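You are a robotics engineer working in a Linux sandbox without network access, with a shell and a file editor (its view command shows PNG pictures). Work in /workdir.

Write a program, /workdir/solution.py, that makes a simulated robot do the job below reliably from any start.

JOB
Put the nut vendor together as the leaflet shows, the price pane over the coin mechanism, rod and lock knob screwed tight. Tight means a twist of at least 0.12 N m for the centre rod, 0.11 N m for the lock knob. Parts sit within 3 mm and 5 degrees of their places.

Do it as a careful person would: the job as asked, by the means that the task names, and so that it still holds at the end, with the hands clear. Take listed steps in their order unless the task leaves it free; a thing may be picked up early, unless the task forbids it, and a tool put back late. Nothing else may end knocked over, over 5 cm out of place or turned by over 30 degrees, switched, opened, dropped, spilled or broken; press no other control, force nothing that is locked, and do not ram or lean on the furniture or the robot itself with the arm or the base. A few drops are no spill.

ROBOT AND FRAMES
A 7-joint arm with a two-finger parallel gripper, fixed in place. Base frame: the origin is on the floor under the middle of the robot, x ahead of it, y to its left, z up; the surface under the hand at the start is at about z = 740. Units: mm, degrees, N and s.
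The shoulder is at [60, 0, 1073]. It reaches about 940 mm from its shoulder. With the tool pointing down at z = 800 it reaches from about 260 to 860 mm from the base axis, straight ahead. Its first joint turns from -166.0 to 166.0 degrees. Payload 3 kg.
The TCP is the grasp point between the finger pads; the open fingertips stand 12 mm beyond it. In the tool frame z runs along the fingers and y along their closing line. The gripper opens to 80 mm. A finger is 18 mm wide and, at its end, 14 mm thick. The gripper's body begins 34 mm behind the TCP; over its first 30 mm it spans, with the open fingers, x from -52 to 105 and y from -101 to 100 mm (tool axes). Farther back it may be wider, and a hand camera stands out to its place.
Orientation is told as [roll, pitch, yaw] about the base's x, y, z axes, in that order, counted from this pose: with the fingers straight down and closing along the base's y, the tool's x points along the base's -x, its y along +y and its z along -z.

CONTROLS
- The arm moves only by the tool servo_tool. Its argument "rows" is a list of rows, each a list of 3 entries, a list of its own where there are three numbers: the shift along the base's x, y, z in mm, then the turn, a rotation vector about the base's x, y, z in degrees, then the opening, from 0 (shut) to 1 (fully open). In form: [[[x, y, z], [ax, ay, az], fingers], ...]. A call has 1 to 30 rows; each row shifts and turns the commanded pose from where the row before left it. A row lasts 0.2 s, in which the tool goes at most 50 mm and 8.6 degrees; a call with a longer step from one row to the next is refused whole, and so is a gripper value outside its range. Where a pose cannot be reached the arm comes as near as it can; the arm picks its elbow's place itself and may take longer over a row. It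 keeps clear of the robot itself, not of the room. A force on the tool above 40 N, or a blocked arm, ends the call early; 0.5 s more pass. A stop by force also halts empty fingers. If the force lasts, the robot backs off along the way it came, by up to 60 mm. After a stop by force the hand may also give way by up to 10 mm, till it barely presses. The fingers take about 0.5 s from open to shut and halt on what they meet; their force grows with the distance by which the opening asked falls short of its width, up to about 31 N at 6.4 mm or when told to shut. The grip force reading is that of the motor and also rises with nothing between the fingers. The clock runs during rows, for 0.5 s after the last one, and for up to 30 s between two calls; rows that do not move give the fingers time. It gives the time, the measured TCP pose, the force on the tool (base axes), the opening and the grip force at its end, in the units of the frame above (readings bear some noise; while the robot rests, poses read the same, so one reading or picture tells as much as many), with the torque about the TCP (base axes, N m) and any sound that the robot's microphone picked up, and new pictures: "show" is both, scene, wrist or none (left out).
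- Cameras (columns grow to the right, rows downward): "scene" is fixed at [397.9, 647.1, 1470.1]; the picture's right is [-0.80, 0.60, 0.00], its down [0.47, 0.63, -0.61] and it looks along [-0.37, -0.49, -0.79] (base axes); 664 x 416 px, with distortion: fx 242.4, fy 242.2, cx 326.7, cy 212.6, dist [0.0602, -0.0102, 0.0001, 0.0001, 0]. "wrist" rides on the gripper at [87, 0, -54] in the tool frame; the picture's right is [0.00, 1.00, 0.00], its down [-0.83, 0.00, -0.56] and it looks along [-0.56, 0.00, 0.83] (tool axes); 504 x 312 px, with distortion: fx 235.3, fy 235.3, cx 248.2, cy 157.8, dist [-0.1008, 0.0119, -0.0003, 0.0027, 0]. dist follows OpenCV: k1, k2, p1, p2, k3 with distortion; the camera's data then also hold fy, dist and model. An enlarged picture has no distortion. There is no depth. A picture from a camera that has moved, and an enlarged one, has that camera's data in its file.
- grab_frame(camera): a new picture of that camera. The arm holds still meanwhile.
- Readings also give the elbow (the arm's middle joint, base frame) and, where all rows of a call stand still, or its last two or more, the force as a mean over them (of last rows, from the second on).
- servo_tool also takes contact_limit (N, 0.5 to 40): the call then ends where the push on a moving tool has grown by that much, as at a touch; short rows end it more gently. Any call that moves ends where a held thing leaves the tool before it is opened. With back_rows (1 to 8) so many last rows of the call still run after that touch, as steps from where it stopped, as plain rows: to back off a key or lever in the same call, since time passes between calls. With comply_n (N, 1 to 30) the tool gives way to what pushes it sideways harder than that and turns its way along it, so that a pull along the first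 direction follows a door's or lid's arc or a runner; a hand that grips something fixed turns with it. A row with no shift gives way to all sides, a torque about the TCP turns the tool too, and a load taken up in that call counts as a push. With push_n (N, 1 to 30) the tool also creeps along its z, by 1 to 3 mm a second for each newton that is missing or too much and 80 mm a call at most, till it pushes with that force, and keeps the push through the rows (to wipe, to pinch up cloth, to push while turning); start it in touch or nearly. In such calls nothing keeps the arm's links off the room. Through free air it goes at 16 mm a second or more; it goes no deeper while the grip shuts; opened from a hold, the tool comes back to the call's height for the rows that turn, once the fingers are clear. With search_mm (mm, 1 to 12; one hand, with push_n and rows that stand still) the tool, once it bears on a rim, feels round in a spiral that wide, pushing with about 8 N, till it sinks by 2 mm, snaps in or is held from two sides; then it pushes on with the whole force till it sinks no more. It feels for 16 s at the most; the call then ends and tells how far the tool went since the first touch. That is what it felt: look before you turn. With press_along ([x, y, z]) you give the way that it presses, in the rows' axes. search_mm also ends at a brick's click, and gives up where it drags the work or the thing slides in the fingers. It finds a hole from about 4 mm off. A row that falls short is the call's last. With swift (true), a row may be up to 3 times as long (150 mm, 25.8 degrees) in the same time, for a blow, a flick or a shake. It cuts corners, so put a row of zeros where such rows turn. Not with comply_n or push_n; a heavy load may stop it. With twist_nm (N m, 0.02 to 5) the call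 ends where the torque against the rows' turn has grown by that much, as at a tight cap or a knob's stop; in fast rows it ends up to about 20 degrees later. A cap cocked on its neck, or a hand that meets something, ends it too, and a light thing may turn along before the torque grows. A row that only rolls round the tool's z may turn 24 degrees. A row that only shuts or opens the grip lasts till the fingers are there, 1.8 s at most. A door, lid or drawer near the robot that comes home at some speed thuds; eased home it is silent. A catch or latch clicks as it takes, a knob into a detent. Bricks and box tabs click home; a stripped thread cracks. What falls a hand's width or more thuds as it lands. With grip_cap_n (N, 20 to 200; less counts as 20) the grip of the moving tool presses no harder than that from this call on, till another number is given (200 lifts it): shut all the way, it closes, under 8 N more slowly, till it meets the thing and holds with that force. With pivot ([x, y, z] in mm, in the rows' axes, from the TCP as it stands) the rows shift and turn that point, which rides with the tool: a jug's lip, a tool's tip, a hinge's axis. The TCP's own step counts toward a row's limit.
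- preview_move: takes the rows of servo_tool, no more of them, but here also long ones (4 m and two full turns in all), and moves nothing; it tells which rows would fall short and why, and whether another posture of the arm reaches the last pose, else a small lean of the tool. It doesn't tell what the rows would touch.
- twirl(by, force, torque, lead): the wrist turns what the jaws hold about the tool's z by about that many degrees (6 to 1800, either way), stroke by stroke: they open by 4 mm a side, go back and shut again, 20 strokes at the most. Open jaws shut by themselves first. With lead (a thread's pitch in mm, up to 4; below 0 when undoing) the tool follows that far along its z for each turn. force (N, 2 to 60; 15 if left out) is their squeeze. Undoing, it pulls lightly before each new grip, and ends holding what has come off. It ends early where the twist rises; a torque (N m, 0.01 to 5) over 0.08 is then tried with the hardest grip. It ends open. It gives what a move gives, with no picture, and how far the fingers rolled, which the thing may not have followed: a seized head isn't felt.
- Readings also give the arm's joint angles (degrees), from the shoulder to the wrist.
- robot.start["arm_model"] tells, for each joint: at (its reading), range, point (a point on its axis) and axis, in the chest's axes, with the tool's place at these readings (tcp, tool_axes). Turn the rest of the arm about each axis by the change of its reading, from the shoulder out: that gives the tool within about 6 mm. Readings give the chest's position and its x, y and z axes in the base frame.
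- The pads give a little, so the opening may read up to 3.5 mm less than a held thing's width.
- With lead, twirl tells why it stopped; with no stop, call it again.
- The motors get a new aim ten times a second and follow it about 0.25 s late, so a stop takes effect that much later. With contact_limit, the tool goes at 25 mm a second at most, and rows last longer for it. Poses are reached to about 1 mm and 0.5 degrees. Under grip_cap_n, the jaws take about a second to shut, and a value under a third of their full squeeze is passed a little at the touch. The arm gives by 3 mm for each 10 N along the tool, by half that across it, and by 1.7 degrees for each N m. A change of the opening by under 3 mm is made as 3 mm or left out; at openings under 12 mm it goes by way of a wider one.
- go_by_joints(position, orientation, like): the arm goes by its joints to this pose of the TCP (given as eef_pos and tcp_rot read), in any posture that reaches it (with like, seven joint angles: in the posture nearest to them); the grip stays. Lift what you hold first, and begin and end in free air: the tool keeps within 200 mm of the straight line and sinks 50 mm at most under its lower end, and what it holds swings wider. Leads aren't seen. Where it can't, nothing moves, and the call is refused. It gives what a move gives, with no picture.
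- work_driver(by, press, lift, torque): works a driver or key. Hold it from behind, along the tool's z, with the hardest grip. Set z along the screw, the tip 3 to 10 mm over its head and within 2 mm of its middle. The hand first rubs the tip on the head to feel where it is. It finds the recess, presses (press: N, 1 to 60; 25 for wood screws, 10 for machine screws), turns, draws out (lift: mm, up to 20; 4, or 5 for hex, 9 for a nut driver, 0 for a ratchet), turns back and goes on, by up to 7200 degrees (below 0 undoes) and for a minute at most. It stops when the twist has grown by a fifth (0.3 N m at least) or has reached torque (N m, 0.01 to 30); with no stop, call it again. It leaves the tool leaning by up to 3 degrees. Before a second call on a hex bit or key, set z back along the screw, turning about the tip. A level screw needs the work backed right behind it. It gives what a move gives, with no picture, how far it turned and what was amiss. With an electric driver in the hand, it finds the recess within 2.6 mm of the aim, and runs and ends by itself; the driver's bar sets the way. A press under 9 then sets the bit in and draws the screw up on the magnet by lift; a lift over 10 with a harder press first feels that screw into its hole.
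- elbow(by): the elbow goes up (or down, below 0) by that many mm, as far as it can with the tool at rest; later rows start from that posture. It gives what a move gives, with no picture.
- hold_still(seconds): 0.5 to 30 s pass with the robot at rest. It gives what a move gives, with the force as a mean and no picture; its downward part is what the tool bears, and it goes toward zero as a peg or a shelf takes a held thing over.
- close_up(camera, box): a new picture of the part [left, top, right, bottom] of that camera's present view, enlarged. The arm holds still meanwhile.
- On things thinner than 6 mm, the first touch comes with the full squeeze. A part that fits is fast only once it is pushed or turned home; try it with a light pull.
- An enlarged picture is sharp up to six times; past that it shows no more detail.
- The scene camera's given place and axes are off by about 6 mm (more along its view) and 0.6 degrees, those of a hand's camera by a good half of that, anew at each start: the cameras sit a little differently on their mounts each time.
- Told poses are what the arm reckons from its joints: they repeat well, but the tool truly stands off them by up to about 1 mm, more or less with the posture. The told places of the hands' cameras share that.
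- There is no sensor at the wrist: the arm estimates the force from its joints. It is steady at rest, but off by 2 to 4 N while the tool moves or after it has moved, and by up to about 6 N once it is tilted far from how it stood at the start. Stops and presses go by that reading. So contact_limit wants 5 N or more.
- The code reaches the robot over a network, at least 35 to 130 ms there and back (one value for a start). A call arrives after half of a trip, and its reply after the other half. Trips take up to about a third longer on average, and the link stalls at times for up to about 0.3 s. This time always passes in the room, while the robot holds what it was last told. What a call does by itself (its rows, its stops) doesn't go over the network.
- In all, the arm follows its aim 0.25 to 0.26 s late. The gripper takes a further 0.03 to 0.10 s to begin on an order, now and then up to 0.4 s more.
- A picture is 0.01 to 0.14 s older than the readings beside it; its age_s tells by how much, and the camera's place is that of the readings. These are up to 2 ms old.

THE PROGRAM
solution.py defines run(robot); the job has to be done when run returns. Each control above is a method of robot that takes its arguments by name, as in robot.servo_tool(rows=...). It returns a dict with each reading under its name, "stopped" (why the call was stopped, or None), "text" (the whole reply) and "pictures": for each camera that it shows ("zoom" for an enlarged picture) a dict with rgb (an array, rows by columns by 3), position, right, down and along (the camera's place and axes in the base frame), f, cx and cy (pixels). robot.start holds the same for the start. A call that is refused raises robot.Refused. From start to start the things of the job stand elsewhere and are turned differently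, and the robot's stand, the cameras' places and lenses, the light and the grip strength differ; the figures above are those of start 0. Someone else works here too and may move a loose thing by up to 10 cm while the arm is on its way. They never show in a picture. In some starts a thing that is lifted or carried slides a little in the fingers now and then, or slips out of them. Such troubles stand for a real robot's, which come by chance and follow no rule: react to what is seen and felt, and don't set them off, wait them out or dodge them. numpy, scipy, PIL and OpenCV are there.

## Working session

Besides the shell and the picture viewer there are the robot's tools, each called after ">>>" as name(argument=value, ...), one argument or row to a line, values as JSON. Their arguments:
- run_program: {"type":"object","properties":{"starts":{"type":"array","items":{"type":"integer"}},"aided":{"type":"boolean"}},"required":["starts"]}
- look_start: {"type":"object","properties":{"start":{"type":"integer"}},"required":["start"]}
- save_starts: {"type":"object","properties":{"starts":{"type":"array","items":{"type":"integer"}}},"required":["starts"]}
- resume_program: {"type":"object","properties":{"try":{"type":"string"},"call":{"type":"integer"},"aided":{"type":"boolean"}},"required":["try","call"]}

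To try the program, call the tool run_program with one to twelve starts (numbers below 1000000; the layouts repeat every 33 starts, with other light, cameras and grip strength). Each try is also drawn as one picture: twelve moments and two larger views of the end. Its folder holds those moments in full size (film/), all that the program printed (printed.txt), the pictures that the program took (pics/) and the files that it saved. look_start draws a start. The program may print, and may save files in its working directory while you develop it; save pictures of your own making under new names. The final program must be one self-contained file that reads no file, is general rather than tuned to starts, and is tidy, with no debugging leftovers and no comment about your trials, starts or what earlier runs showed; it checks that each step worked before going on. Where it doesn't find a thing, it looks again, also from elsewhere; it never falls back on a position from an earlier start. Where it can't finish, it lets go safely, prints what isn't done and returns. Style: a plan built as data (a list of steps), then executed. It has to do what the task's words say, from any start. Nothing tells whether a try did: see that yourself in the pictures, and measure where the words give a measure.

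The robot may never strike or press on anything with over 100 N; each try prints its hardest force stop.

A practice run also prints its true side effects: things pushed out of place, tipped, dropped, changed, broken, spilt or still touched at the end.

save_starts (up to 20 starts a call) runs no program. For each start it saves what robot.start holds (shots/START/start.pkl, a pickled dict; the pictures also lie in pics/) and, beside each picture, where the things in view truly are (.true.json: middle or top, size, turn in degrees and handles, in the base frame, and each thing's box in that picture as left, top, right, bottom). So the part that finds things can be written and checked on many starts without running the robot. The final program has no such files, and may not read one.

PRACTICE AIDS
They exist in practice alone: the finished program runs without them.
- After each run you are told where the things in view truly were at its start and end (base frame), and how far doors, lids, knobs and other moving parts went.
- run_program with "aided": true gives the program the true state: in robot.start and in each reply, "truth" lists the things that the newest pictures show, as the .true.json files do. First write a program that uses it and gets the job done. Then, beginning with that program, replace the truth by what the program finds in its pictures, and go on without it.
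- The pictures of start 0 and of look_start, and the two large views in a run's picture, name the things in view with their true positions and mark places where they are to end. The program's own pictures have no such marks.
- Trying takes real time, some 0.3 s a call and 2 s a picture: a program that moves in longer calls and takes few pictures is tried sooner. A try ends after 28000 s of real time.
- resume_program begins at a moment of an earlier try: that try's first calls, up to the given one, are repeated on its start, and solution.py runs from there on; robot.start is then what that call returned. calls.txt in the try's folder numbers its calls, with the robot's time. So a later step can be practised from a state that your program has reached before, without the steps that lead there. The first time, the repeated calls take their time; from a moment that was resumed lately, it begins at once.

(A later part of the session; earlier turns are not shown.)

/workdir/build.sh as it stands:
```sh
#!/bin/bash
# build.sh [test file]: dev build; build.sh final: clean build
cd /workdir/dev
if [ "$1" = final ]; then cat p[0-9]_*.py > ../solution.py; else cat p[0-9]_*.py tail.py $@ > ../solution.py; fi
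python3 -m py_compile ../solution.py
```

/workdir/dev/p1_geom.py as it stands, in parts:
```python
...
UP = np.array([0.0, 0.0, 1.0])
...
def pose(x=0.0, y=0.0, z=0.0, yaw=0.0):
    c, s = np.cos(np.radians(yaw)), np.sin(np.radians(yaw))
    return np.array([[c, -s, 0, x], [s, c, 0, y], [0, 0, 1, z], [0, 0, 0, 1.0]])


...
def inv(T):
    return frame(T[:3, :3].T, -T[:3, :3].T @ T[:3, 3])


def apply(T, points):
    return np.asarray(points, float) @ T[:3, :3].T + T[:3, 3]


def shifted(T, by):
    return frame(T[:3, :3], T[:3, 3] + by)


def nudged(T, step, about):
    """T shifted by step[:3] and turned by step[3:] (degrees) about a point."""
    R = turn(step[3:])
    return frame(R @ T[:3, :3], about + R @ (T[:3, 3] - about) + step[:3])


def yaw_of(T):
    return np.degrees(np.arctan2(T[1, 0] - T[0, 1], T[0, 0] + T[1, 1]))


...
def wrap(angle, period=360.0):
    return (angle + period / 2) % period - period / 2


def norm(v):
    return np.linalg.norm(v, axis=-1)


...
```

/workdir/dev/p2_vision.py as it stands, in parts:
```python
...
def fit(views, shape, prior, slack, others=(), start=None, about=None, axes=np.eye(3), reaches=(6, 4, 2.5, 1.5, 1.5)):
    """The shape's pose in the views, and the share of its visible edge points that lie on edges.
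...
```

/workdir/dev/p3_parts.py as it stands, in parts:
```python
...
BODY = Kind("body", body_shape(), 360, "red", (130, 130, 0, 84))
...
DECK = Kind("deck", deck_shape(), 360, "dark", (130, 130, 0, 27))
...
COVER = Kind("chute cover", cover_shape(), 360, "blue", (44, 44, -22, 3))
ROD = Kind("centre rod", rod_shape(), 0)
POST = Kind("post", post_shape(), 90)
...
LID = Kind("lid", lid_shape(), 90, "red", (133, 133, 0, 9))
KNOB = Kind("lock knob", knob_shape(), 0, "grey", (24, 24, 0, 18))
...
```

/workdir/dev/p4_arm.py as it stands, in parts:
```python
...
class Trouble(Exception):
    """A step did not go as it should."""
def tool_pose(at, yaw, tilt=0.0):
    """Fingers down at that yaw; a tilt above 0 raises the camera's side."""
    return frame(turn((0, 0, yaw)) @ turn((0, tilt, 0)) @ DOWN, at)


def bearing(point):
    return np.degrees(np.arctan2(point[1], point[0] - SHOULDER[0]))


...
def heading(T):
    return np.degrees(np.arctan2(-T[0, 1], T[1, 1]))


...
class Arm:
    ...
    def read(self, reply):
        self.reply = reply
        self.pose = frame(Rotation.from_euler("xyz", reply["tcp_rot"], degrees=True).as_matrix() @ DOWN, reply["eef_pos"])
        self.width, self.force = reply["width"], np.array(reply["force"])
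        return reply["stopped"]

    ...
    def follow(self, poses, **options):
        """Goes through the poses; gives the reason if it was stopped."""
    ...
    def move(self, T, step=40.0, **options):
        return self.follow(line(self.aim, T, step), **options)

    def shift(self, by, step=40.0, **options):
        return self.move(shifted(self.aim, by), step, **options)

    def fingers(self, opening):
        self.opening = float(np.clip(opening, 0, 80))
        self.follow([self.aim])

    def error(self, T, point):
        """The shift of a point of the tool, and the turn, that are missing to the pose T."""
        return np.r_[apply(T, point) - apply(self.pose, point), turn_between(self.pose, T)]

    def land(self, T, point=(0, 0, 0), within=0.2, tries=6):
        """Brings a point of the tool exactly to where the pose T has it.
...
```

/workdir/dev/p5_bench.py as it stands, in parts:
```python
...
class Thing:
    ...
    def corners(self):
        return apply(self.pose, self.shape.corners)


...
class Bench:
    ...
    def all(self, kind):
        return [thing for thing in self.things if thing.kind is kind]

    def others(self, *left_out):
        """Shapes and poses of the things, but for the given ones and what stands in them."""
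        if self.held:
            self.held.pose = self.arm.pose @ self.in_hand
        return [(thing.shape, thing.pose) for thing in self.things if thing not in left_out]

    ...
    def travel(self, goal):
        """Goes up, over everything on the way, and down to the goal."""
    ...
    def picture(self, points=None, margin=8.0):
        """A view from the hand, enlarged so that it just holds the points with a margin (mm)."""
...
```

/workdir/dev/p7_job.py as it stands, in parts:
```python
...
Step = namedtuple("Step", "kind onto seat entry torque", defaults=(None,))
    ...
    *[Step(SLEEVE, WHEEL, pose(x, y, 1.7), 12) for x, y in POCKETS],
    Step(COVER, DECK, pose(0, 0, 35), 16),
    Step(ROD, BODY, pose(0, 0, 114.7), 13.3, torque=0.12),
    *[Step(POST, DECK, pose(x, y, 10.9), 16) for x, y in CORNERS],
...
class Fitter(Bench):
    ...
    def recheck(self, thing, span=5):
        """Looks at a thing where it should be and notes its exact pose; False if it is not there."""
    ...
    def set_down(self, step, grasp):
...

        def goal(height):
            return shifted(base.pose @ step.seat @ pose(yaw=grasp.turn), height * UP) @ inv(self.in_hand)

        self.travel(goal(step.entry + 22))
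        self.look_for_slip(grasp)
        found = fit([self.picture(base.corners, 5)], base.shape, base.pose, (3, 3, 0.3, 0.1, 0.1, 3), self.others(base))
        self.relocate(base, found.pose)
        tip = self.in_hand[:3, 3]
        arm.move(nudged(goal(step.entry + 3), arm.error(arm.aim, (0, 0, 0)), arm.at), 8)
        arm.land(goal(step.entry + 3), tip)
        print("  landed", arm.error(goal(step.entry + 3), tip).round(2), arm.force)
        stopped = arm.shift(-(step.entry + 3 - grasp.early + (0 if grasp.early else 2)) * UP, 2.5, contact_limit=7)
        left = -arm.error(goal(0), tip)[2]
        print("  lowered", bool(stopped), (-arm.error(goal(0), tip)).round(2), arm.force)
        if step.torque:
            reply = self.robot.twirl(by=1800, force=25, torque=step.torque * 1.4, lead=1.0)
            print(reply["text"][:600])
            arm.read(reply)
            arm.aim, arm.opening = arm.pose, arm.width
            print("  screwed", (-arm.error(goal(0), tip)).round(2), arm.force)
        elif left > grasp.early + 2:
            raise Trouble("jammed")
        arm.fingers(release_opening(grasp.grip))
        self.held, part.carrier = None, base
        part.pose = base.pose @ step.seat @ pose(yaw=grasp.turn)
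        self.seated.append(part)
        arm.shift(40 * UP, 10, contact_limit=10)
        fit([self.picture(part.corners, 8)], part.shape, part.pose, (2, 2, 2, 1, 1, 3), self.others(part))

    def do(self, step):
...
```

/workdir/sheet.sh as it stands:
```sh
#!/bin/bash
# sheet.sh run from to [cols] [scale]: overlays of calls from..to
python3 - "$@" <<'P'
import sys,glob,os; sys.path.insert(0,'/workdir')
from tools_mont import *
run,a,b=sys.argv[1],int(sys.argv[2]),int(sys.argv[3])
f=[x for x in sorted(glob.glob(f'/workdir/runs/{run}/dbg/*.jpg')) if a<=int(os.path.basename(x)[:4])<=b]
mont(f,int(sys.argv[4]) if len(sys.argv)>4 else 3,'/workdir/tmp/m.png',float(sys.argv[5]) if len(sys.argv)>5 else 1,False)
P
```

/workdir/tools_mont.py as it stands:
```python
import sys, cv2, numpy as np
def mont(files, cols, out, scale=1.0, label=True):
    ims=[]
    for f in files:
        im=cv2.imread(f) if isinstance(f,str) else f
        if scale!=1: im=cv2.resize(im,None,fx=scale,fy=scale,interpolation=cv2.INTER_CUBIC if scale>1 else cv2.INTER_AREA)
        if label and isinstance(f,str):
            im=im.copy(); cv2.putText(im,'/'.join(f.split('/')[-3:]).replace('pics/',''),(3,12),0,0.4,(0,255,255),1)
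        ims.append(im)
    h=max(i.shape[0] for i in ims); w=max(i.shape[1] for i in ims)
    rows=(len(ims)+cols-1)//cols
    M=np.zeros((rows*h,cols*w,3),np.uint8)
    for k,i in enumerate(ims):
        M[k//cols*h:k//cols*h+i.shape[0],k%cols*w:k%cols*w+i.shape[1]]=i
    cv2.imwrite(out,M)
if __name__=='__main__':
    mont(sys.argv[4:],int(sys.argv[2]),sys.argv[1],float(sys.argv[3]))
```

View /workdir/start0/pics/000_scene.png

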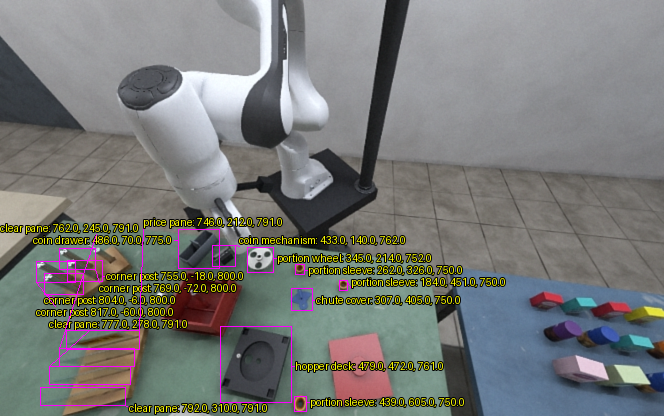

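```bash
cd /workdir && ls tmp | head -100; ls runs/016_start3 runs/003_start7 runs/003_start7/pics | head -80; cat runs/016_start3/printed.txt | tail -60
```

```text
a.py
b1.pkl
b2.pkl
b3.pkl
leaf.png
m.png
m1.png
m2.png
m3.png
m5.pkl
st.py
runs/003_start7:
calls.txt
film
film.png
pics
printed.txt
solution.py

runs/003_start7/pics:
000_scene.json
000_scene.png
000_wrist.json
000_wrist.png
001_zoom.json
001_zoom.png
002_zoom.json
002_zoom.png
003_zoom.json
003_zoom.png
004_zoom.json
004_zoom.png
005_zoom.json
005_zoom.png
006_wrist.json
006_wrist.png
007_scene.json
007_scene.png
007_wrist.json
007_wrist.png
008_zoom.json
008_zoom.png

runs/016_start3:
calls.txt
dbg
film
film.png
fits.pkl
log.pkl
pics
printed.txt
solution.py
state2.pkl
state3.pkl
state4.pkl
state5.pkl
state6.pkl
state7.pkl
state8.pkl
state9.pkl
    153 set_down WHEEL 0.84/128 at [531.4 333.  827.9] 74.6 d [ 0.84  0.55 -0.25] [-0.  -0.   0.5]
  landed [0.09 0.26 0.5  0.2  0.05 0.04] [-0.2 -1.4  1. ]
  lowered False [ 0.41 -0.26 -0.7  -0.2  -0.05  0.06] [-0.5 -0.3  2.7]
    164 set_down SLEEVE 0.86/169 at [538.2 307.6 829.6] 74.6 d [0.06 0.1  0.04] [0.5 0.2 0. ]
STEP 6 sleeve after call 164 clock 285 real 162
  grasp 4.6 (0, 0, 26.5) tilt 0 twist -4 -6 early 1
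    166 recheck SLEEVE 0.92/251 at [ 73.1 562.5 740. ] 40.0 d [-0.33  0.99  0.03] [ 0. -0.  0.]
  width 26.0 33.9 missed [-0.3  0.1 -0.2] [-1.2 -1.6  1.4]
    169 look_in_hand SLEEVE 0.89/229 at [ 73.5 562.4 739.9] 39.7 d [ 0.59 -0.09 -0.26] [-0.2 -0.3 -0. ]
  lifted [ 0.4 -0.9 -1.8] 26.0
  slip [-0.52 -0.07  0.21] [np.float64(0.91), np.float64(0.92), np.float64(0.31), np.float64(0.3)]
    172 slip SLEEVE 0.91/233 at [550.  351.8 863.2] -15.1 d [ 0.48  0.2  -0.21] [0.1 0.1 0. ]
    173 set_down WHEEL 0.91/265 at [532.4 332.2 828.3] 74.6 d [ 0.98 -0.84  0.38] [ 0.  -0.1 -0. ]
  landed [ 0.   -0.06 -0.4  -0.39  0.05  0.3 ] [-1.3 -0.2  1.2]
  lowered False [-0.2  -0.34  1.4   0.39 -0.05 -0.3 ] [-0.8  0.3  2.3]
    184 set_down SLEEVE 0.94/158 at [550.8 350.8 830. ] -15.4 d [-0.36  0.07 -0.12] [ 0.1 -0.3  0. ]
STEP 7 chute cover after call 184 clock 318 real 192
  grasp 2.7 (0, -28, 17) tilt 0 twist 137 10 early 0
    187 recheck COVER 0.89/413 at [213.8 409.5 739.4] 114.2 d [ 0.15 -0.05 -0.19] [ 0.1 -0.   0.2]
  width 3.3 34.3 missed [-0.2  0.1 -0.5] [-1.1  0.4  0.8]
    190 look_in_hand COVER 0.73/268 at [214.2 409.2 739.5] 114.5 d [ 0.5  -0.52 -0.09] [ 0.1 -0.1  0.4]
  lifted [-1.5 -0.8 -0.9] 3.8
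  slip [-0.57 -0.97  2.09] [np.float64(0.46), np.float64(0.56), np.float64(0.3), np.float64(0.27)]
    193 slip COVER 0.56/229 at [531.9 332.3 888.3] -45.4 d [ 1.08 -0.27 -2.1 ] [-0.3  0.1 -0.6]
    194 set_down DECK 0.88/533 at [532.5 333.  817.6] -44.8 d [0.44 0.   0.07] [-0.  -0.   0.3]
  landed [ 0.33 -0.01  0.15  0.04  0.05  0.17] [-0.3 -0.1  1.1]
  lowered False [-0.63  0.11 -1.35 -0.04 -0.05 -0.17] [-0.2 -1.3  3. ]
    205 set_down COVER 0.85/394 at [531.4 332.9 854. ] -44.5 d [-1.07 -0.11  1.49] [-0.3  0.5  0.3]
STEP 8 centre rod after call 205 clock 353 real 225
  grasp 3.5 (0, 0, 80) tilt 8 twist -7 -5 early 0
    207 recheck ROD 0.89/251 at [830.8 115.7 744.9] -82.3 d [-2.13 -0.01 -0.27] [ 0.1  0.  -8.7]
  width 15.1 34.0 missed [-0.4  0.2 -0.1] [-0.6 -0.8  2.2]
    210 look_in_hand ROD 0.73/180 at [832.5 115.8 744.6] -82.2 d [1.82 0.17 0.04] [ 0.1 -0.3 -0.1]
  lifted [-1.7  0.1 -0.9] 15.1
  slip [-0.67 -0.26  0.02] [np.float64(0.8), np.float64(0.79), np.float64(0.63), np.float64(0.64)]
    213 slip ROD 0.80/226 at [532.  332.5 890.4] -45.0 d [0.71 0.11 0.08] [ 0.2 -0.3 -0. ]
    214 set_down BODY 0.94/95 at [532.1 332.6 740.4] -45.1 d [-0.08 -0.13  0.01] [-0.1  0.  -0. ]
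  landed [ 0.04 -0.03 -0.24 -0.08 -0.29 -0.05] [-0.6 -1.5 -0.1]
   #218 stop: stopped in row 6: the force on the tool changed by as much as was asked; the commanded pose now lies on the row's line, as far along as the tool got
  lowered True [-0.77 -0.09  7.44 -0.01  0.24  0.04] [-1.3 -1.3  0.4]
clock: 438.9
eef_pos: [530.5, 332.5, 942.7]
tcp_rot: [4.6, 4.7, -101.1]
force: [-1.0, -1.2, -0.9]
mean force: [-0.83, -1.05, -0.74]
moment: [0.18, -0.15, -0.01]
width: 25.5
finger_force: 0.0
joint angles: [89.6, 20.4, -55.1, 124.8, 26.3, 39.4, 118.6]
elbow: [129.0, 153.9, 1353.1]
chest position: [-0.1, -0.0, 1073.1]
chest axes: [[1.0, 0.0, 0.0], [0.0, 1.0, 0.0], [0.0, 0.0, 1.0]]
stops so far: 1, the hardest at 40 N
fingers rolled: 1030.0
strokes: 7
  screwed [   7.68   13.24    8.31   13.68    8.73 -130.29] [-1.  -1.2 -0.9]
    222 set_down ROD 0.72/262 at [531.7 333.5 854.6] -45.2 d [-0.49  0.74 -0.58] [ 0.6 -0.1 -0. ]
STEP 9 post after call 222 clock 442 real 367
  grasp 7.7 (0, 0, 107) tilt 22 twist 6 5 early 0
TROUBLE the arm did not get to its goal: None
```

View /workdir/tmp/leaf.png

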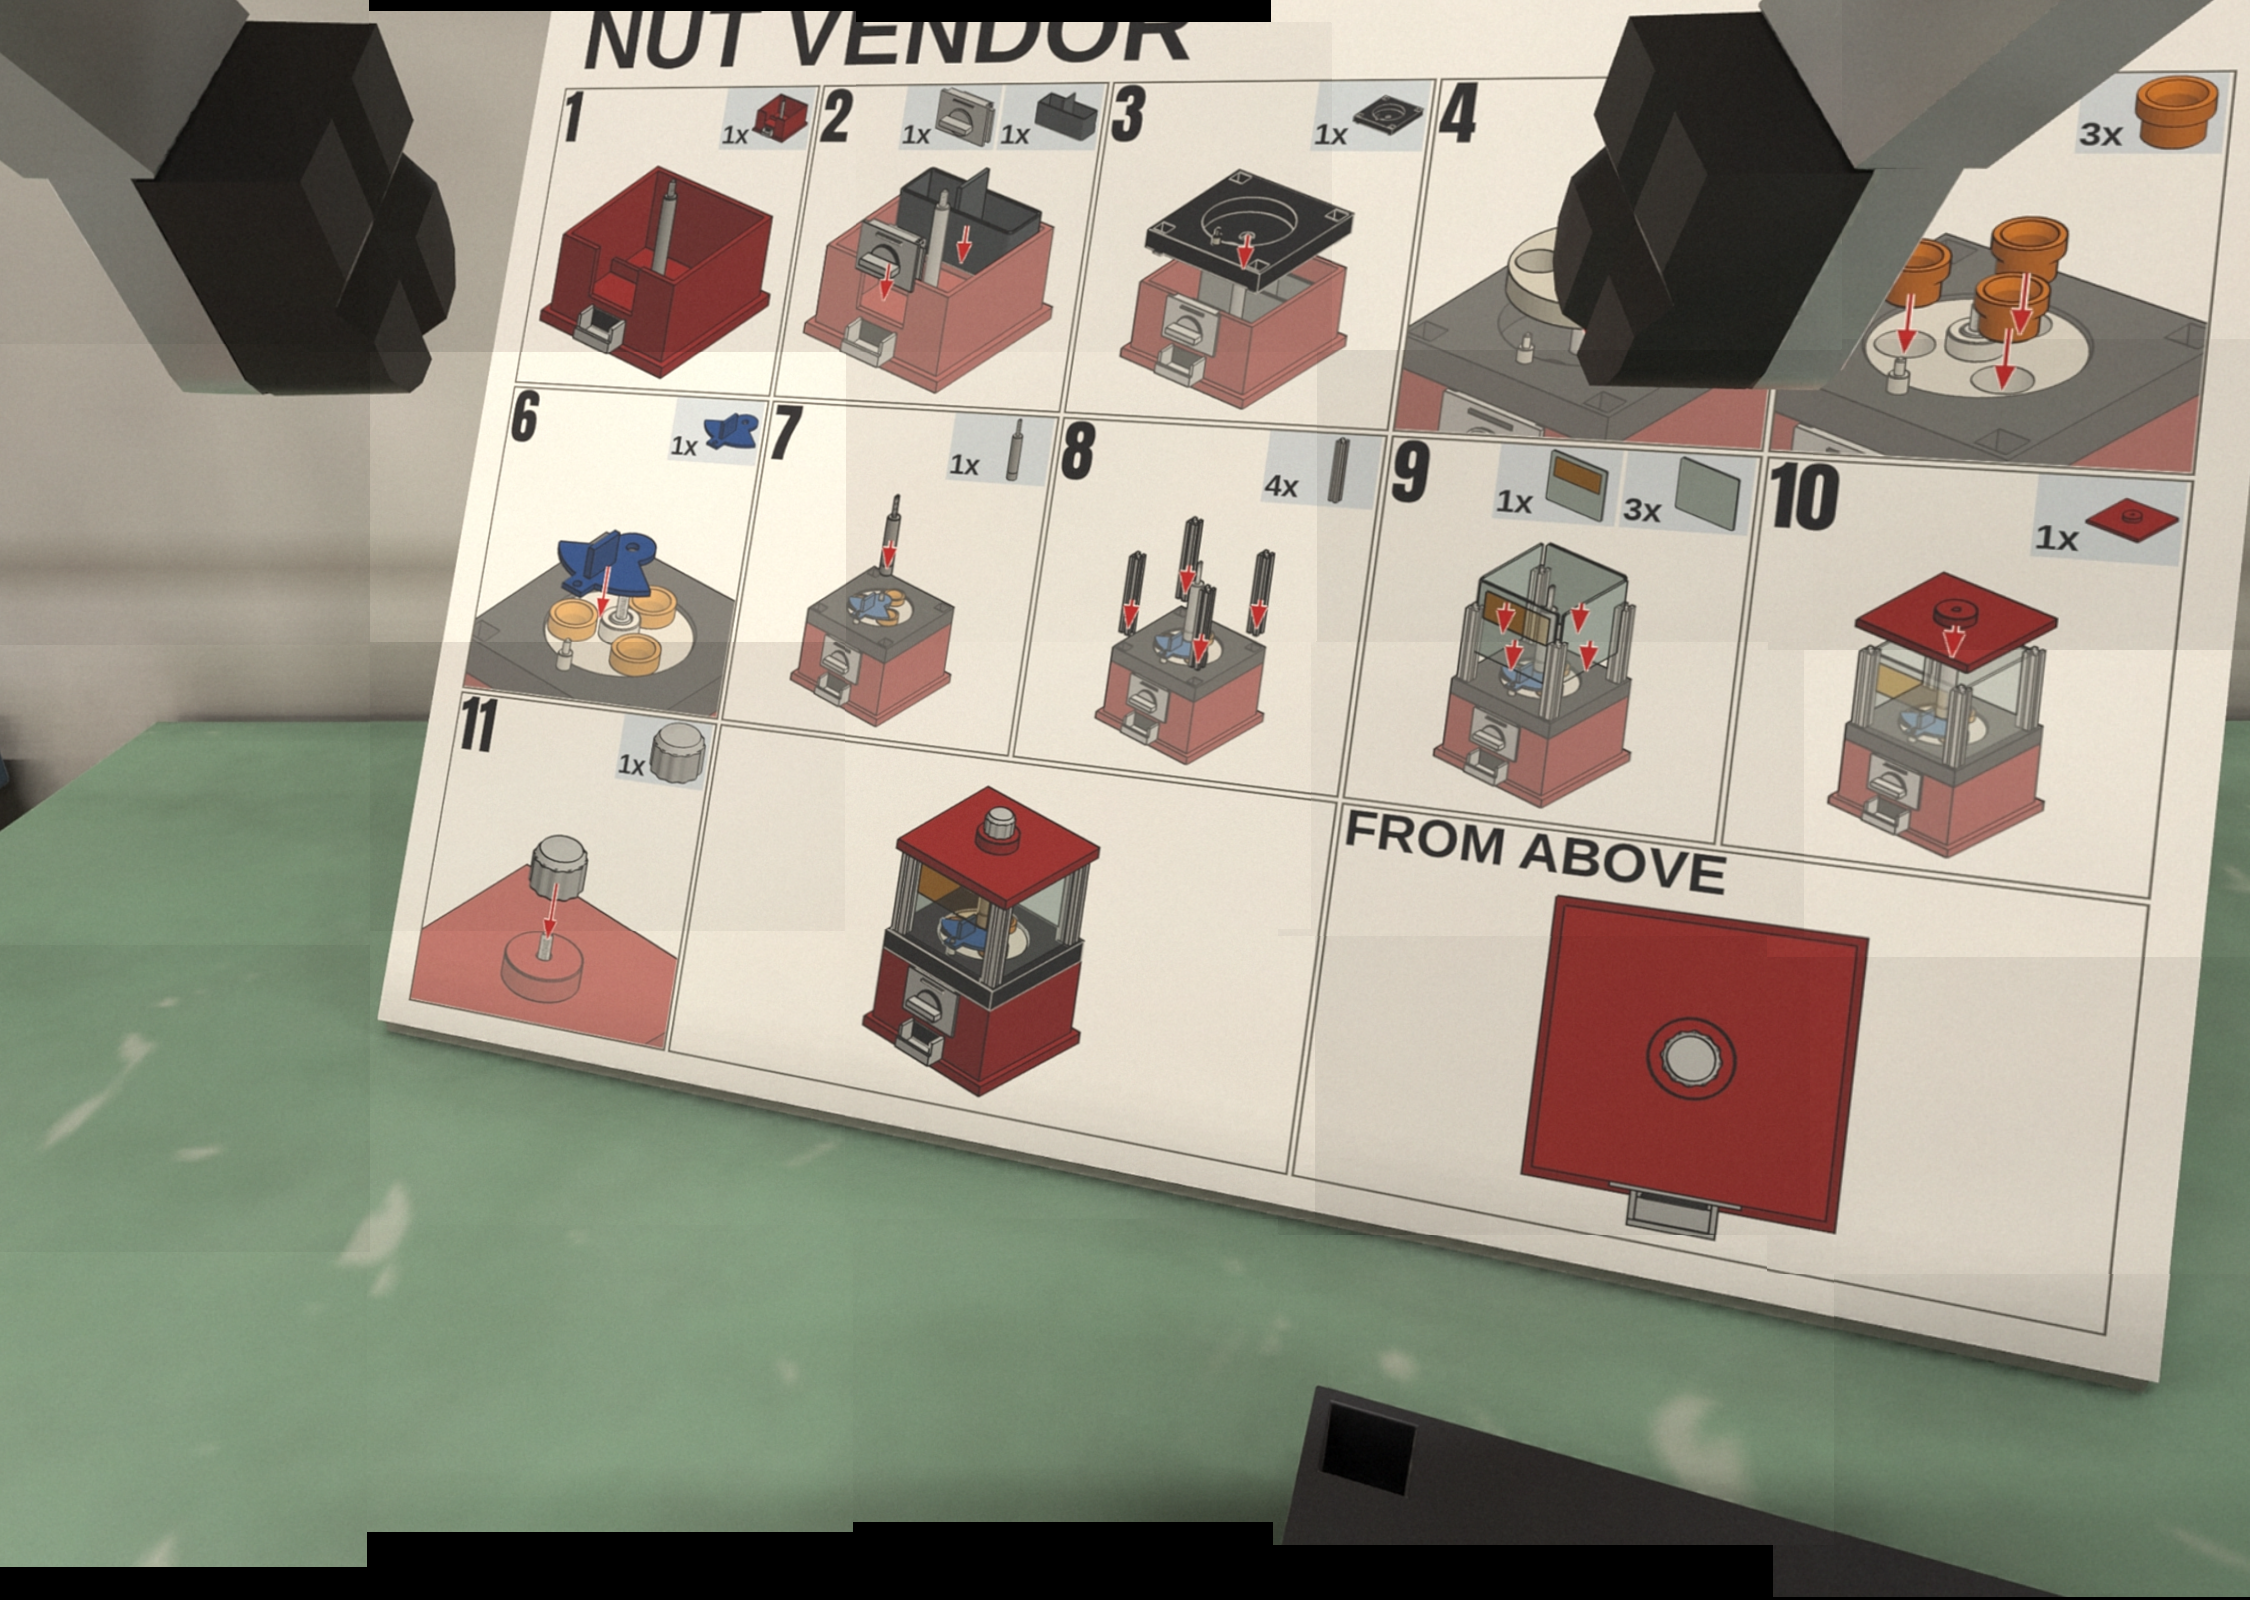

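```bash
cd /workdir && tail -30 runs/016_start3/calls.txt | cut -c1-260; cat dev/t_x.py; cat runs/017_start3/printed.txt | tail -40 | cut -c1-220
```

```text
194 339.0 s close_up
195 340.3 s servo_tool
196 341.5 s servo_tool
197 342.7 s servo_tool
198 343.9 s servo_tool
199 345.1 s servo_tool
200 346.3 s servo_tool
201 347.4 s servo_tool
202 349.9 s servo_tool
203 350.8 s servo_tool
204 353.0 s servo_tool
205 353.1 s close_up
206 357.8 s servo_tool
207 357.9 s close_up
208 360.6 s servo_tool
209 361.6 s servo_tool
210 361.7 s close_up
211 363.8 s servo_tool
212 367.8 s servo_tool
213 367.9 s close_up
214 368.2 s close_up
215 369.5 s servo_tool
216 370.7 s servo_tool
217 371.9 s servo_tool
218 373.6 s servo_tool
219 438.9 s twirl
220 440.1 s servo_tool
221 442.4 s servo_tool
222 442.4 s close_up
223 445.0 s servo_tool
def run(robot):
    a=Arm(robot); B=-45
    def P(r,z,tw,tilt): return tool_pose((60+r*np.cos(np.radians(B)),r*np.sin(np.radians(B)),z),B+tw,tilt)
    a.follow(sweep(a.aim,P(500,1100,0,0)))
    for z,tw,tilt in ((850,0,0),(850,0,-22),(900,6,-22),(1000,6,-22),(760,0,-15),(850,180,22),(850,40,-25),(850,140,25),(780,90,0)):
        a.follow(sweep(a.aim,P(650,z,tw,tilt))); out=[]
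        for S in (690,700,706,712,716):
            r=600
            while stretch(P(r,z,tw,tilt))<S: r+=0.5
            T=P(r,z,tw,tilt); pv=robot.preview_move(rows=a.rows([T])); s=a.move(T); e=a.error(T,(0,0,0))
            out.append(f"{S}:r{r:.0f} {'S' if 'would fall short' in pv else '-'} e{norm(e[:3]):.1f}/{norm(e[3:]):.1f} q4={a.reply['joint angles'][3]:.0f}")
        print(z,tw,tilt,' | '.join(out),a.reply['joint angles'])
        a.follow(sweep(a.aim,P(650,z,tw,tilt)))
    for r in (300,500,750):
      for tws in ((-90,-100,-110,-118),(180,190,200,207)):
        out=[]
        for tw in tws:
            T=P(r,850,tw,0); a.aim=a.pose; yaw0=heading(a.aim)
            L=sweep(a.aim,T); a.follow(L); e=a.error(T,(0,0,0)); q=a.reply['joint angles']
            out.append(f"{tw}: e{norm(e[:3]):.1f}/{norm(e[3:]):.1f} q3={q[2]:.0f} q5={q[4]:.0f} q7={q[6]:.0f}")
        print(r,' | '.join(out))
850 0 0 690:r778 - e0.8/0.2 q4=58 | 700:r788 - e0.3/0.3 q4=52 | 706:r794 - e1.0/0.2 q4=47 | 712:r800 - e0.3/0.3 q4=41 | 716:r804 - e1.0/0.2 q4=35 [-34.9, 74.3, -29.4, 35.2, 29.5, 74.9, -7.0]
850 0 -22 690:r846 - e1.2/0.3 q4=57 | 700:r856 - e0.2/0.2 q4=52 | 706:r862 - e1.3/0.1 q4=46 | 712:r868 - e0.5/0.2 q4=41 | 716:r872 - e1.1/0.1 q4=34 [-34.9, 78.4, -29.0, 34.5, 33.6, 49.5, -8.6]
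900 6 -22 690:r849 - e1.0/0.3 q4=58 | 700:r859 - e0.8/0.0 q4=52 | 706:r865 - e1.0/0.0 q4=47 | 712:r871 - e0.9/0.1 q4=41 | 716:r875 - e0.3/0.1 q4=36 [-35.1, 73.8, -28.9, 35.7, 34.8, 53.3, -15.7]
1000 6 -22 690:r844 - e0.5/0.1 q4=58 | 700:r854 - e1.0/0.1 q4=52 | 706:r860 - e1.0/0.1 q4=47 | 712:r866 - e0.4/0.2 q4=41 | 716:r870 - e0.8/0.0 q4=35 [-35.1, 66.3, -30.0, 34.8, 32.8, 61.5, -14.4]
760 0 -15 690:r816 - e0.4/0.3 q4=57 | 700:r826 - e1.2/0.1 q4=51 | 706:r832 - e1.3/0.1 q4=47 | 712:r838 - e1.6/0.1 q4=40 | 716:r842 - e1.2/0.2 q4=34 [-34.6, 84.9, -30.4, 33.6, 35.8, 51.6, -8.7]
850 180 22 690:r846 - e1.8/0.2 q4=60 | 700:r856 - e1.6/0.2 q4=53 | 706:r862 - e2.4/0.2 q4=49 | 712:r868 - e2.3/0.2 q4=43 | 716:r872 - e2.3/0.2 q4=37 [-46.4, 74.6, 3.8, 37.3, -4.8, 46.2, -178.5]
850 40 -25 690:r836 - e1.4/0.2 q4=57 | 700:r846 - e1.8/0.1 q4=51 | 706:r852 - e1.7/0.2 q4=47 | 712:r858 - e1.9/0.1 q4=41 | 716:r862 - e2.5/0.2 q4=36 [-42.5, 75.3, -14.2, 35.8, 37.0, 54.2, -57.0]
850 140 25 690:r836 - e1.3/0.4 q4=59 | 700:r846 - e1.9/0.3 q4=52 | 706:r852 - e2.6/0.3 q4=48 | 712:r858 - e2.1/0.3 q4=42 | 716:r862 - e2.2/0.3 q4=35 [-37.3, 76.1, -14.1, 34.8, -5.6, 52.1, -130.7]
780 90 0 690:r773 - e1.0/0.2 q4=58 | 700:r783 - e1.8/0.1 q4=52 | 706:r789 - e2.1/0.1 q4=48 | 712:r795 - e2.2/0.1 q4=42 | 716:r799 - e1.2/0.1 q4=36 [-40.2, 77.5, -13.0, 36.2, 13.8, 67.3, -93.5]
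300 -90: e1.3/0.2 q3=-112 q5=50 q7=57 | -100: e0.6/0.4 q3=-110 q5=51 q7=67 | -110: e0.9/0.4 q3=-109 q5=53 q7=74 | -118: e0.8/0.1 q3=-107 q5=54 q7=82
300 180: e0.8/0.1 q3=-142 q5=26 q7=-197 | 190: e0.7/0.2 q3=-143 q5=25 q7=-206 | 200: e0.6/0.1 q3=-160 q5=13 q7=-208 | 207: e1.9/3.6 q3=-162 q5=10 q7=-210
500 -90: e1.7/0.2 q3=-147 q5=-20 q7=104 | -100: e0.8/0.2 q3=-148 q5=-19 q7=113 | -110: e0.3/0.1 q3=-158 q5=-12 q7=119 | -118: e0.9/4.4 q3=-164 q5=-7 q7=118
500 180: e0.9/0.3 q3=-108 q5=-64 q7=-139 | 190: e0.5/0.3 q3=-107 q5=-65 q7=-147 | 200: e0.6/0.1 q3=-107 q5=-66 q7=-157 | 207: e1.0/0.4 q3=-106 q5=-67 q7=-164
750 -90: e2.5/0.5 q3=-147 q5=-32 q7=105 | -100: e0.4/0.1 q3=-148 q5=-31 q7=114 | -110: e0.6/0.2 q3=-160 q5=-19 q7=119 | -118: e1.8/6.1 q3=-163 q5=-15 q7=119
750 180: e1.9/0.5 q3=-116 q5=-64 q7=-155 | 190: e0.1/0.4 q3=-115 q5=-65 q7=-165 | 200: e0.9/0.5 q3=-114 q5=-66 q7=-176 | 207: e0.7/0.3 q3=-113 q5=-66 q7=-182
```

```bash
cd /workdir && python3 - <<'P'
import re
s=open('dev/p7_job.py').read()
s=s.replace("Step(ROD, BODY, pose(0, 0, 114.7), 13.3, torque=0.12)","Step(ROD, BODY, pose(0, 0, 122), 6, torque=0.12)")
s=s.replace("Step(COVER, DECK, pose(0, 0, 35), 16)","Step(COVER, DECK, pose(0, 0, 35.4), 16)")
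s=s.replace('''        tip = self.in_hand[:3, 3]
        arm.move(''','''        if part.shape.clear:
            seat = base.pose @ step.seat
            ends = []
            for side in (-1, 1):
                post = min(self.all(POST), key=lambda p: norm(p.pose[:3, 3] - apply(seat, (54.6 * side, 0, 0))))
                top = post.corners[post.corners[:, 2].argsort()[4:]]
                found = fit([self.picture(top, 8)], post.shape, post.pose, (0.3, 0.3, 0.3, 0.7, 0.7, 2), self.others(post), about=np.zeros(3))
                post.pose = found.pose
                ends.append(apply(post.pose, (0, 0, 110)))
            d = ends[1] - ends[0]
            new = pose(*np.mean(ends, 0)[:2], seat[2, 3], np.degrees(np.arctan2(d[1], d[0])))
            print("  posts", norm(d).round(2), (inv(seat) @ new)[:3, 3].round(2), round(yaw_of(inv(seat) @ new), 2))
            step = step._replace(seat=inv(base.pose) @ new)
        tip = self.in_hand[:3, 3]
        arm.move(''')
a=s.index("        if step.torque:\n            reply"); b=s.index("        arm.fingers(release_opening")
s=s[:a]+'''        self.picture(part.corners, 10)
        if left > grasp.early + 2 + 6 * (step.kind in (LID, KNOB)):
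            raise Trouble("jammed")
'''+s[b:]
s=s.replace('''        fit([self.picture(part.corners, 8)], part.shape, part.pose, (2, 2, 2, 1, 1, 3), self.others(part))
''','''        part.pose = shifted(part.pose, (left if step.kind in (LID, KNOB) else 0) * UP)
        fit([self.picture(part.corners, 8)], part.shape, part.pose, (2, 2, 2, 1, 1, 3), self.others(part))
        if step.torque:
            self.screw(part, step, grasp)

    def screw(self, part, step, grasp):
        arm = self.arm
        at = apply(part.pose, grasp.grip.at)
        T = tool_pose(at, bearing(at) + 60)
        arm.opening = grasp.grip.width + 12
        self.travel(shifted(T, 40 * UP))
        fit([self.picture(part.corners, 8)], part.shape, part.pose, (2, 2, 2, 1, 1, 3), self.others(part))
        arm.move(T, 8, contact_limit=8)
        arm.land(T)
        for k in range(6):
            reply = self.robot.twirl(by=900, force=20, torque=step.torque * 1.3, lead=1.0)
            print(reply["text"][reply["text"].index("force:"):], reply["stopped"], {k: v for k, v in reply.items() if k not in ("text", "pictures", "truth")})
            arm.read(reply)
            arm.aim, arm.opening = arm.pose, arm.width
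            print("  screwed", arm.error(T, (0, 0, 0)).round(2), arm.force)
            start = arm.aim
            for n in range(8):
                pass
            roll = wrap(heading(T) - heading(start) - 90) + 90
            arm.follow([nudged(start, np.r_[0, 0, 0, 0, 0, roll * n / 14], start[:3, 3]) for n in range(1, 15)])
            self.picture(part.corners, 8)
            if reply["fingers rolled"] < 880:
                break
        arm.shift(40 * UP, 10, contact_limit=10)
        part.pose = shifted(part.pose, -6 * UP)
        fit([self.picture(part.corners, 8)], part.shape, part.pose, (2, 2, 3, 1, 1, 3), self.others(part))
        self.recheck(self.all(DECK)[0])
        print("joints", arm.reply["joint angles"], arm.reply["elbow"])
        arm.read(self.robot.elbow(by=200))
        print("joints", arm.reply["joint angles"], arm.reply["elbow"], arm.error(arm.aim, (0, 0, 0)), arm.reply["text"][-200:])
''')
open('dev/p7_job.py','w').write(s)
P
echo 19 > last.txt; echo /workdir/runs/016_start3/state8.pkl > resume.txt; ./build.sh t_job.py
```

```text
(no output)
```

>>> resume_program(
  try="016_start3",
  call=205,
  aided=true,
)

```text
start 3: the program ran to its end; ended at 597 s after 72 calls; force stops 1, the hardest at 40 N; side effects: vd post1 is still touched; picture: runs/018_start3/film.png
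truly, at the start (base frame, mm): coin drawer middle [550.0, 66.0, 775.0], turned 151.0 degrees; coin mechanism middle [444.0, 221.0, 762.0], turned 15.0 degrees; hopper deck middle [408.0, 525.0, 761.0], turned -39.0 degrees; portion wheel middle [343.0, 383.0, 752.0], turned -45.0 degrees; portion sleeve middle [118.0, 498.0, 750.0], turned 170.0 degrees; portion sleeve middle [383.0, 316.0, 750.0], turned 134.0 degrees; portion sleeve middle [72.0, 561.0, 750.0], turned 107.0 degrees; chute cover middle [231.0, 417.0, 750.0], turned 114.0 degrees; corner post middle [872.0, 157.0, 800.0], turned -74.0 degrees; corner post middle [887.0, 103.0, 800.0], turned -74.0 degrees; corner post middle [920.0, 171.0, 800.0], turned -74.0 degrees; corner post middle [935.0, 118.0, 800.0], turned -74.0 degrees; clear pane middle [766.0, 311.0, 791.0], turned -34.0 degrees; clear pane middle [746.0, 281.0, 791.0], turned -34.0 degrees; clear pane middle [726.0, 251.0, 791.0], turned -34.0 degrees; price pane middle [706.0, 221.0, 791.0], turned -34.0 degrees
truly, at the end (base frame, mm): hopper deck middle [531.0, 333.0, 840.0], turned -45.0 degrees; portion wheel middle [531.0, 332.0, 841.0], turned -45.0 degrees; portion sleeve middle [506.0, 339.0, 841.0], turned -86.0 degrees; portion sleeve middle [550.0, 351.0, 841.0], turned 51.0 degrees; chute cover middle [517.0, 319.0, 863.0], turned -45.0 degrees; corner post middle [454.0, 333.0, 884.0], turned -45.0 degrees; corner post middle [533.0, 408.0, 900.0], turned -138.0 degrees; corner post middle [920.0, 171.0, 800.0], turned -74.0 degrees; corner post middle [935.0, 118.0, 800.0], turned -74.0 degrees; clear pane middle [766.0, 311.0, 791.0], turned -34.0 degrees; clear pane middle [746.0, 281.0, 791.0], turned -34.0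 degrees; clear pane middle [726.0, 251.0, 791.0], turned -34.0 degrees; price pane middle [706.0, 221.0, 791.0], turned -34.0 degrees; vendor lid middle [240.0, 620.0, 751.0], turned 70.0 degrees; centre rod middle [530.0, 332.0, 911.0], turned -38.0 degrees; lock knob middle [630.0, 128.0, 750.0], turned 68.0 degrees
 0.6 -0.2  0.1]
    245 recheck DECK 0.92/466 at [531.9 333.1 817.5] -44.8 d [-0.66  0.3  -0.22] [-0.  0. -0.]
joints [13.7, 11.2, 22.1, 119.8, -5.6, 48.9, -56.0] [184.9, 63.1, 1367.9]
joints [13.8, 11.2, 22.1, 119.8, -5.6, 48.9, -56.0] [184.9, 63.1, 1367.9] [-0.4        -0.6         0.3        -0.          0.          0.16915825]  1367.9]
out of reach, approached as far as the arm can: row 1
chest position: [-0.1, -0.0, 1073.1]
chest axes: [[1.0, 0.0, 0.0], [0.0, 1.0, 0.0], [0.0, 0.0, 1.0]]
stops so far: 1, the hardest at 40 N
STEP 9 post after call 246 clock 547 real 543
  grasp 7.7 (0, 0, 107) tilt 22 twist 6 5 early 0
    248 recheck POST 0.79/152 at [872.1 156.7 745.5] -73.4 d [-0.77 -0.05  0.32] [ 0.  -0.   0.1]
  width 13.5 34.2 missed [-0.8 -0.5 -0.5] [-0.8  0.3  2.4]
    251 look_in_hand POST 0.62/76 at [872.1 156.2 745.5] -72.9 d [-0.13 -0.64 -0.01] [-0.3  0.1  0.4]
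  lifted [-1.4  0.1  0. ] 13.5
  slip [ 0.16 -0.61  0.03] [0.63 0.67 0.35 0.37]
    254 slip POST 0.63/76 at [455.2 332.2 866. ] -44.7 d [ 0.33 -0.53 -0.09] [-0.3 -0.2  0. ]
    255 set_down DECK 0.90/468 at [532.3 333.1 817.5] -44.8 d [ 0.37  0.04 -0.  ] [ 0.1 -0.  -0. ]
  landed [ 0.    0.16  0.37  0.19 -0.12  0.33] [-1.7 -0.1  0.7]
   #261 stop: stopped in row 9: the force on the tool changed by as much as was asked; the commanded pose now lies on the row's line, as far along as the tool got
  lowered True [-0.   -0.46  1.43 -0.19  0.12 -0.33] [-1.4 -0.5  2.4]
    265 set_down POST 0.95/152 at [451.9 331.2 829.8] -45.3 d [-3.17 -1.52  1.46] [-0.4  1.3 -0.6]
STEP 10 post after call 265 clock 576 real 587
  grasp 10.9 (0, 0, 107) tilt 22 twist 9 -86 early 0
    267 recheck POST 0.92/152 at [887.8 102.8 745.4] -73.1 d [-0.94 -0.29  0.23] [-0.  -0.   0.4]
  width 13.5 34.1 missed [-0.3  0.3 -0.2] [-1.1 -0.8  0.8]
    270 look_in_hand POST 0.58/76 at [888.   98.9 745.5] -70.7 d [ 0.18 -3.56  0.03] [-1.9 -0.   2.7]
  lifted [-0.7 -0.6 -0.8] 13.5
  slip [ 3.35  4.02 -1.35] [0.68 0.57 0.37 0.18]
    273 slip POST 0.68/76 at [532.5 415.9 865.9] -134.8 d [0.5  5.38 0.11] [ 2.8 -0.2 -0.2]
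    274 set_down DECK 0.90/400 at [532.3 332.3 817.5] -45.0 d [-0.05 -0.79  0.05] [ 0.1 -0.  -0.2]
  landed [ 0.1  -0.16 -0.13 -0.13 -0.27  0.31] [-1.8  1.3  0.3]
   #276 stop: stopped in row 4: the force on the tool changed by as much as was asked; the commanded pose now lies on the row's line, as far along as the tool got
  lowered True [-0.1   0.16 16.73  0.13  0.27 -0.31] [-1.8  1.3  1.6]
TROUBLE jammed
```

```bash
cd /workdir && cat runs/018_start3/printed.txt | cut -c1-700 | head -120; ./sheet.sh 018_start3 206 280 4 1
```

```text
STEP 8 centre rod after call 206 clock 0 real 185
  grasp 3.5 (0, 0, 80) tilt 8 twist -7 -5 early 0
    208 recheck ROD 0.86/256 at [832.2 115.8 744.9] -81.6 d [-0.72  0.1  -0.3 ] [ 0.1  0.  -8.1]
  width 15.1 34.1 missed [ 0.  -0.7  0.6] [-1.1  0.6  1.9]
    211 look_in_hand ROD 0.69/183 at [832.5 116.  744.5] -81.4 d [ 0.38 -0.6  -0.37] [-0.4 -0.1  0.4]
  lifted [-1.3  0.2 -2. ] 15.1
  slip [-1.12 -0.34 -0.29] [0.81 0.79 0.7  0.65]
    214 slip ROD 0.81/231 at [531.9 332.8 890.1] -45.2 d [1.1  0.22 0.44] [ 0.1 -0.5 -0. ]
    215 set_down BODY 0.88/91 at [532.3 332.3 740.6] -45.0 d [ 0.08 -0.37  0.13] [-0.1  0.   0.1]
  landed [-0.16  0.11  0.13 -0.03  0.11  0.1 ] [-0.8 -0.5 -0.4]
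   #221 stop: stopped in row 5: the force on the tool changed by as much as was asked; the commanded pose now lies on the row's line, as far along as the tool got
  lowered True [-0.47 -0.03 -0.23 -0.06 -0.16 -0.02] [-0.7 -0.5  0.3]
    225 set_down ROD 0.80/290 at [532.  333.1 861.7] -45.0 d [-0.32  0.48 -0.83] [ 0.1  0.2 -0. ]
    227 screw ROD 0.81/290 at [531.6 333.1 862.4] -45.4 d [-0.71  0.55 -0.15] [ 0.1 -0.2 -0.4]
force: [-1.6, -0.5, 0.9]
mean force: [-1.29, -0.49, 0.99]
moment: [0.13, -0.22, -0.12]
width: 25.2
finger_force: 0.1
joint angles: [48.1, 14.7, -13.2, 120.3, 4.9, 45.7, 110.7]
elbow: [179.1, 105.1, 1358.1]
chest position: [-0.1, -0.0, 1073.1]
chest axes: [[1.0, 0.0, 0.0], [0.0, 1.0, 0.0], [0.0, 0.0, 1.0]]
stops so far: 1, the hardest at 40 N
fingers rolled: 900.0
strokes: 6 None {'stopped': None, 'clock': 442.1, 'eef_pos': [530.5, 332.9, 940.1], 'tcp_rot': [-0.2, 0.1, -78.7], 'force': [-1.6, -0.5, 0.9], 'mean force': [-1.29, -0.49, 0.99], 'moment': [0.13, -0.22, -0.12], 'width': 25.2, 'finger_force': 0.1, 'joint angles': [48.1, 14.7, -13.2, 120.3, 4.9, 45.7, 110.7], 'elbow': [179.1, 105.1, 1358.1], 'chest position': [-0.1, -0.0, 1073.1], 'chest axes': [[1.0, 0.0, 0.0], [0.0, 1.0, 0.0], [0.0, 0.0, 1.0]], 'stops so far': '1, the hardest at 40 N', 'fingers rolled': 900.0, 'strokes': 6}
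  screwed [  1.89  -0.14   2.46   0.32  -0.11 173.86] [-1.6 -0.5  0.9]
force: [-1.2, -0.4, 0.4]
mean force: [-1.17, -0.56, 0.39]
moment: [0.21, -0.28, -0.01]
width: 25.2
finger_force: 0.1
joint angles: [16.2, 14.9, 19.6, 121.2, -7.6, 44.3, -54.8]
elbow: [202.3, 69.9, 1359.0]
chest position: [-0.1, -0.0, 1073.1]
chest axes: [[1.0, 0.0, 0.0], [0.0, 1.0, 0.0], [0.0, 0.0, 1.0]]
stops so far: 1, the hardest at 40 N
fingers rolled: 900.0
strokes: 7 None {'stopped': None, 'clock': 503.1, 'eef_pos': [530.7, 332.3, 939.1], 'tcp_rot': [-0.9, -0.1, 95.3], 'force': [-1.2, -0.4, 0.4], 'mean force': [-1.17, -0.56, 0.39], 'moment': [0.21, -0.28, -0.01], 'width': 25.2, 'finger_force': 0.1, 'joint angles': [16.2, 14.9, 19.6, 121.2, -7.6, 44.3, -54.8], 'elbow': [202.3, 69.9, 1359.0], 'chest position': [-0.1, -0.0, 1073.1], 'chest axes': [[1.0, 0.0, 0.0], [0.0, 1.0, 0.0], [0.0, 0.0, 1.0]], 'stops so far': '1, the hardest at 40 N', 'fingers rolled': 900.0, 'strokes': 7}
  screwed [ 1.69  0.46  3.46 -0.18  0.89 -0.14] [-1.2 -0.4  0.4]
   #240 stop: the twist at the wrist rose to the torque asked for
force: [0.2, -1.7, 0.5]
mean force: [0.05, -1.84, 0.5]
moment: [0.25, 0.09, -0.01]
width: 25.2
finger_force: 0.1
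joint angles: [14.7, 14.9, 20.9, 121.4, -7.7, 43.8, -51.5]
elbow: [202.9, 68.1, 1358.2]
chest position: [-0.1, -0.0, 1073.1]
chest axes: [[1.0, 0.0, 0.0], [0.0, 1.0, 0.0], [0.0, 0.0, 1.0]]
stops so far: 1, the hardest at 40 N
fingers rolled: 345.0
strokes: 5
stopped: the twist at the wrist rose to the torque asked for the twist at the wrist rose to the torque asked for {'stopped': 'the twist at the wrist rose to the torque asked for', 'clock': 539.4, 'eef_pos': [530.8, 332.0, 938.5], 'tcp_rot': [-0.9, -0.5, 91.9], 'force': [0.2, -1.7, 0.5], 'mean force': [0.05, -1.84, 0.5], 'moment': [0.25, 0.09, -0.01], 'width': 25.2, 'finger_force': 0.1, 'joint angles': [14.7, 14.9, 20.9, 121.4, -7.7, 43.8, -51.5], 'elbow': [202.9, 68.1, 1358.2], 'chest position': [-0.1, -0.0, 1073.1], 'chest axes': [[1.0, 0.0, 0.0], [0.0, 1.0, 0.0], [0.0, 0.0, 1.0]], 'stops so far': '1, the hardest at 40 N', 'fingers rolled': 345.0, 'strokes': 5}
  screwed [ 1.59  0.76  4.06 -0.55  0.87  3.27] [ 0.2 -1.7  0.5]
    244 screw ROD 0.81/259 at [531.5 333.2 856.8] -45.0 d [-0.8   0.63  0.19] [ 0.6 -0.2  0.1]
    245 recheck DECK 0.92/466 at [531.9 333.1 817.5] -44.8 d [-0.66  0.3  -0.22] [-0.  0. -0.]
joints [13.7, 11.2, 22.1, 119.8, -5.6, 48.9, -56.0] [184.9, 63.1, 1367.9]
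joints [13.8, 11.2, 22.1, 119.8, -5.6, 48.9, -56.0] [184.9, 63.1, 1367.9] [-0.4        -0.6         0.3        -0.          0.          0.16915825]  1367.9]
out of reach, approached as far as the arm can: row 1
chest position: [-0.1, -0.0, 1073.1]
chest axes: [[1.0, 0.0, 0.0], [0.0, 1.0, 0.0], [0.0, 0.0, 1.0]]
stops so far: 1, the hardest at 40 N
STEP 9 post after call 246 clock 547 real 543
  grasp 7.7 (0, 0, 107) tilt 22 twist 6 5 early 0
    248 recheck POST 0.79/152 at [872.1 156.7 745.5] -73.4 d [-0.77 -0.05  0.32] [ 0.  -0.   0.1]
  width 13.5 34.2 missed [-0.8 -0.5 -0.5] [-0.8  0.3  2.4]
    251 look_in_hand POST 0.62/76 at [872.1 156.2 745.5] -72.9 d [-0.13 -0.64 -0.01] [-0.3  0.1  0.4]
  lifted [-1.4  0.1  0. ] 13.5
  slip [ 0.16 -0.61  0.03] [0.63 0.67 0.35 0.37]
    254 slip POST 0.63/76 at [455.2 332.2 866. ] -44.7 d [ 0.33 -0.53 -0.09] [-0.3 -0.2  0. ]
    255 set_down DECK 0.90/468 at [532.3 333.1 817.5] -44.8 d [ 0.37  0.04 -0.  ] [ 0.1 -0.  -0. ]
  landed [ 0.    0.16  0.37  0.19 -0.12  0.33] [-1.7 -0.1  0.7]
   #261 stop: stopped in row 9: the force on the tool changed by as much as was asked; the commanded pose now lies on the row's line, as far along as the tool got
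  lowered True [-0.   -0.46  1.43 -0.19  0.12 -0.33] [-1.4 -0.5  2.4]
    265 set_down POST 0.95/152 at [451.9 331.2 829.8] -45.3 d [-3.17 -1.52  1.46] [-0.4  1.3 -0.6]
STEP 10 post after call 265 clock 576 real 587
  grasp 10.9 (0, 0, 107) tilt 22 twist 9 -86 early 0
    267 recheck POST 0.92/152 at [887.8 102.8 745.4] -73.1 d [-0.94 -0.29  0.23] [-0.  -0.   0.4]
  width 13.5 34.1 missed [-0.3  0.3 -0.2] [-1.1 -0.8  0.8]
    270 look_in_hand POST 0.58/76 at [888.   98.9 745.5] -70.7 d [ 0.18 -3.56  0.03] [-1.9 -0.   2.7]
  lifted [-0.7 -0.6 -0.8] 13.5
  slip [ 3.35  4.02 -1.35] [0.68 0.57 0.37 0.18]
    273 slip POST 0.68/76 at [532.5 415.9 865.9] -134.8 d [0.5  5.38 0.11] [ 2.8 -0.2 -0.2]
    274 set_down DECK 0.90/400 at [532.3 332.3 817.5] -45.0 d [-0.05 -0.79  0.05] [ 0.1 -0.  -0.2]
  landed [ 0.1  -0.16 -0.13 -0.13 -0.27  0.31] [-1.8  1.3  0.3]
   #276 stop: stopped in row 4: the force on the tool changed by as much as was asked; the commanded pose now lies on the row's line, as far along as the tool got
  lowered True [-0.1   0.16 16.73  0.13  0.27 -0.31] [-1.8  1.3  1.6]
TROUBLE jammed
```

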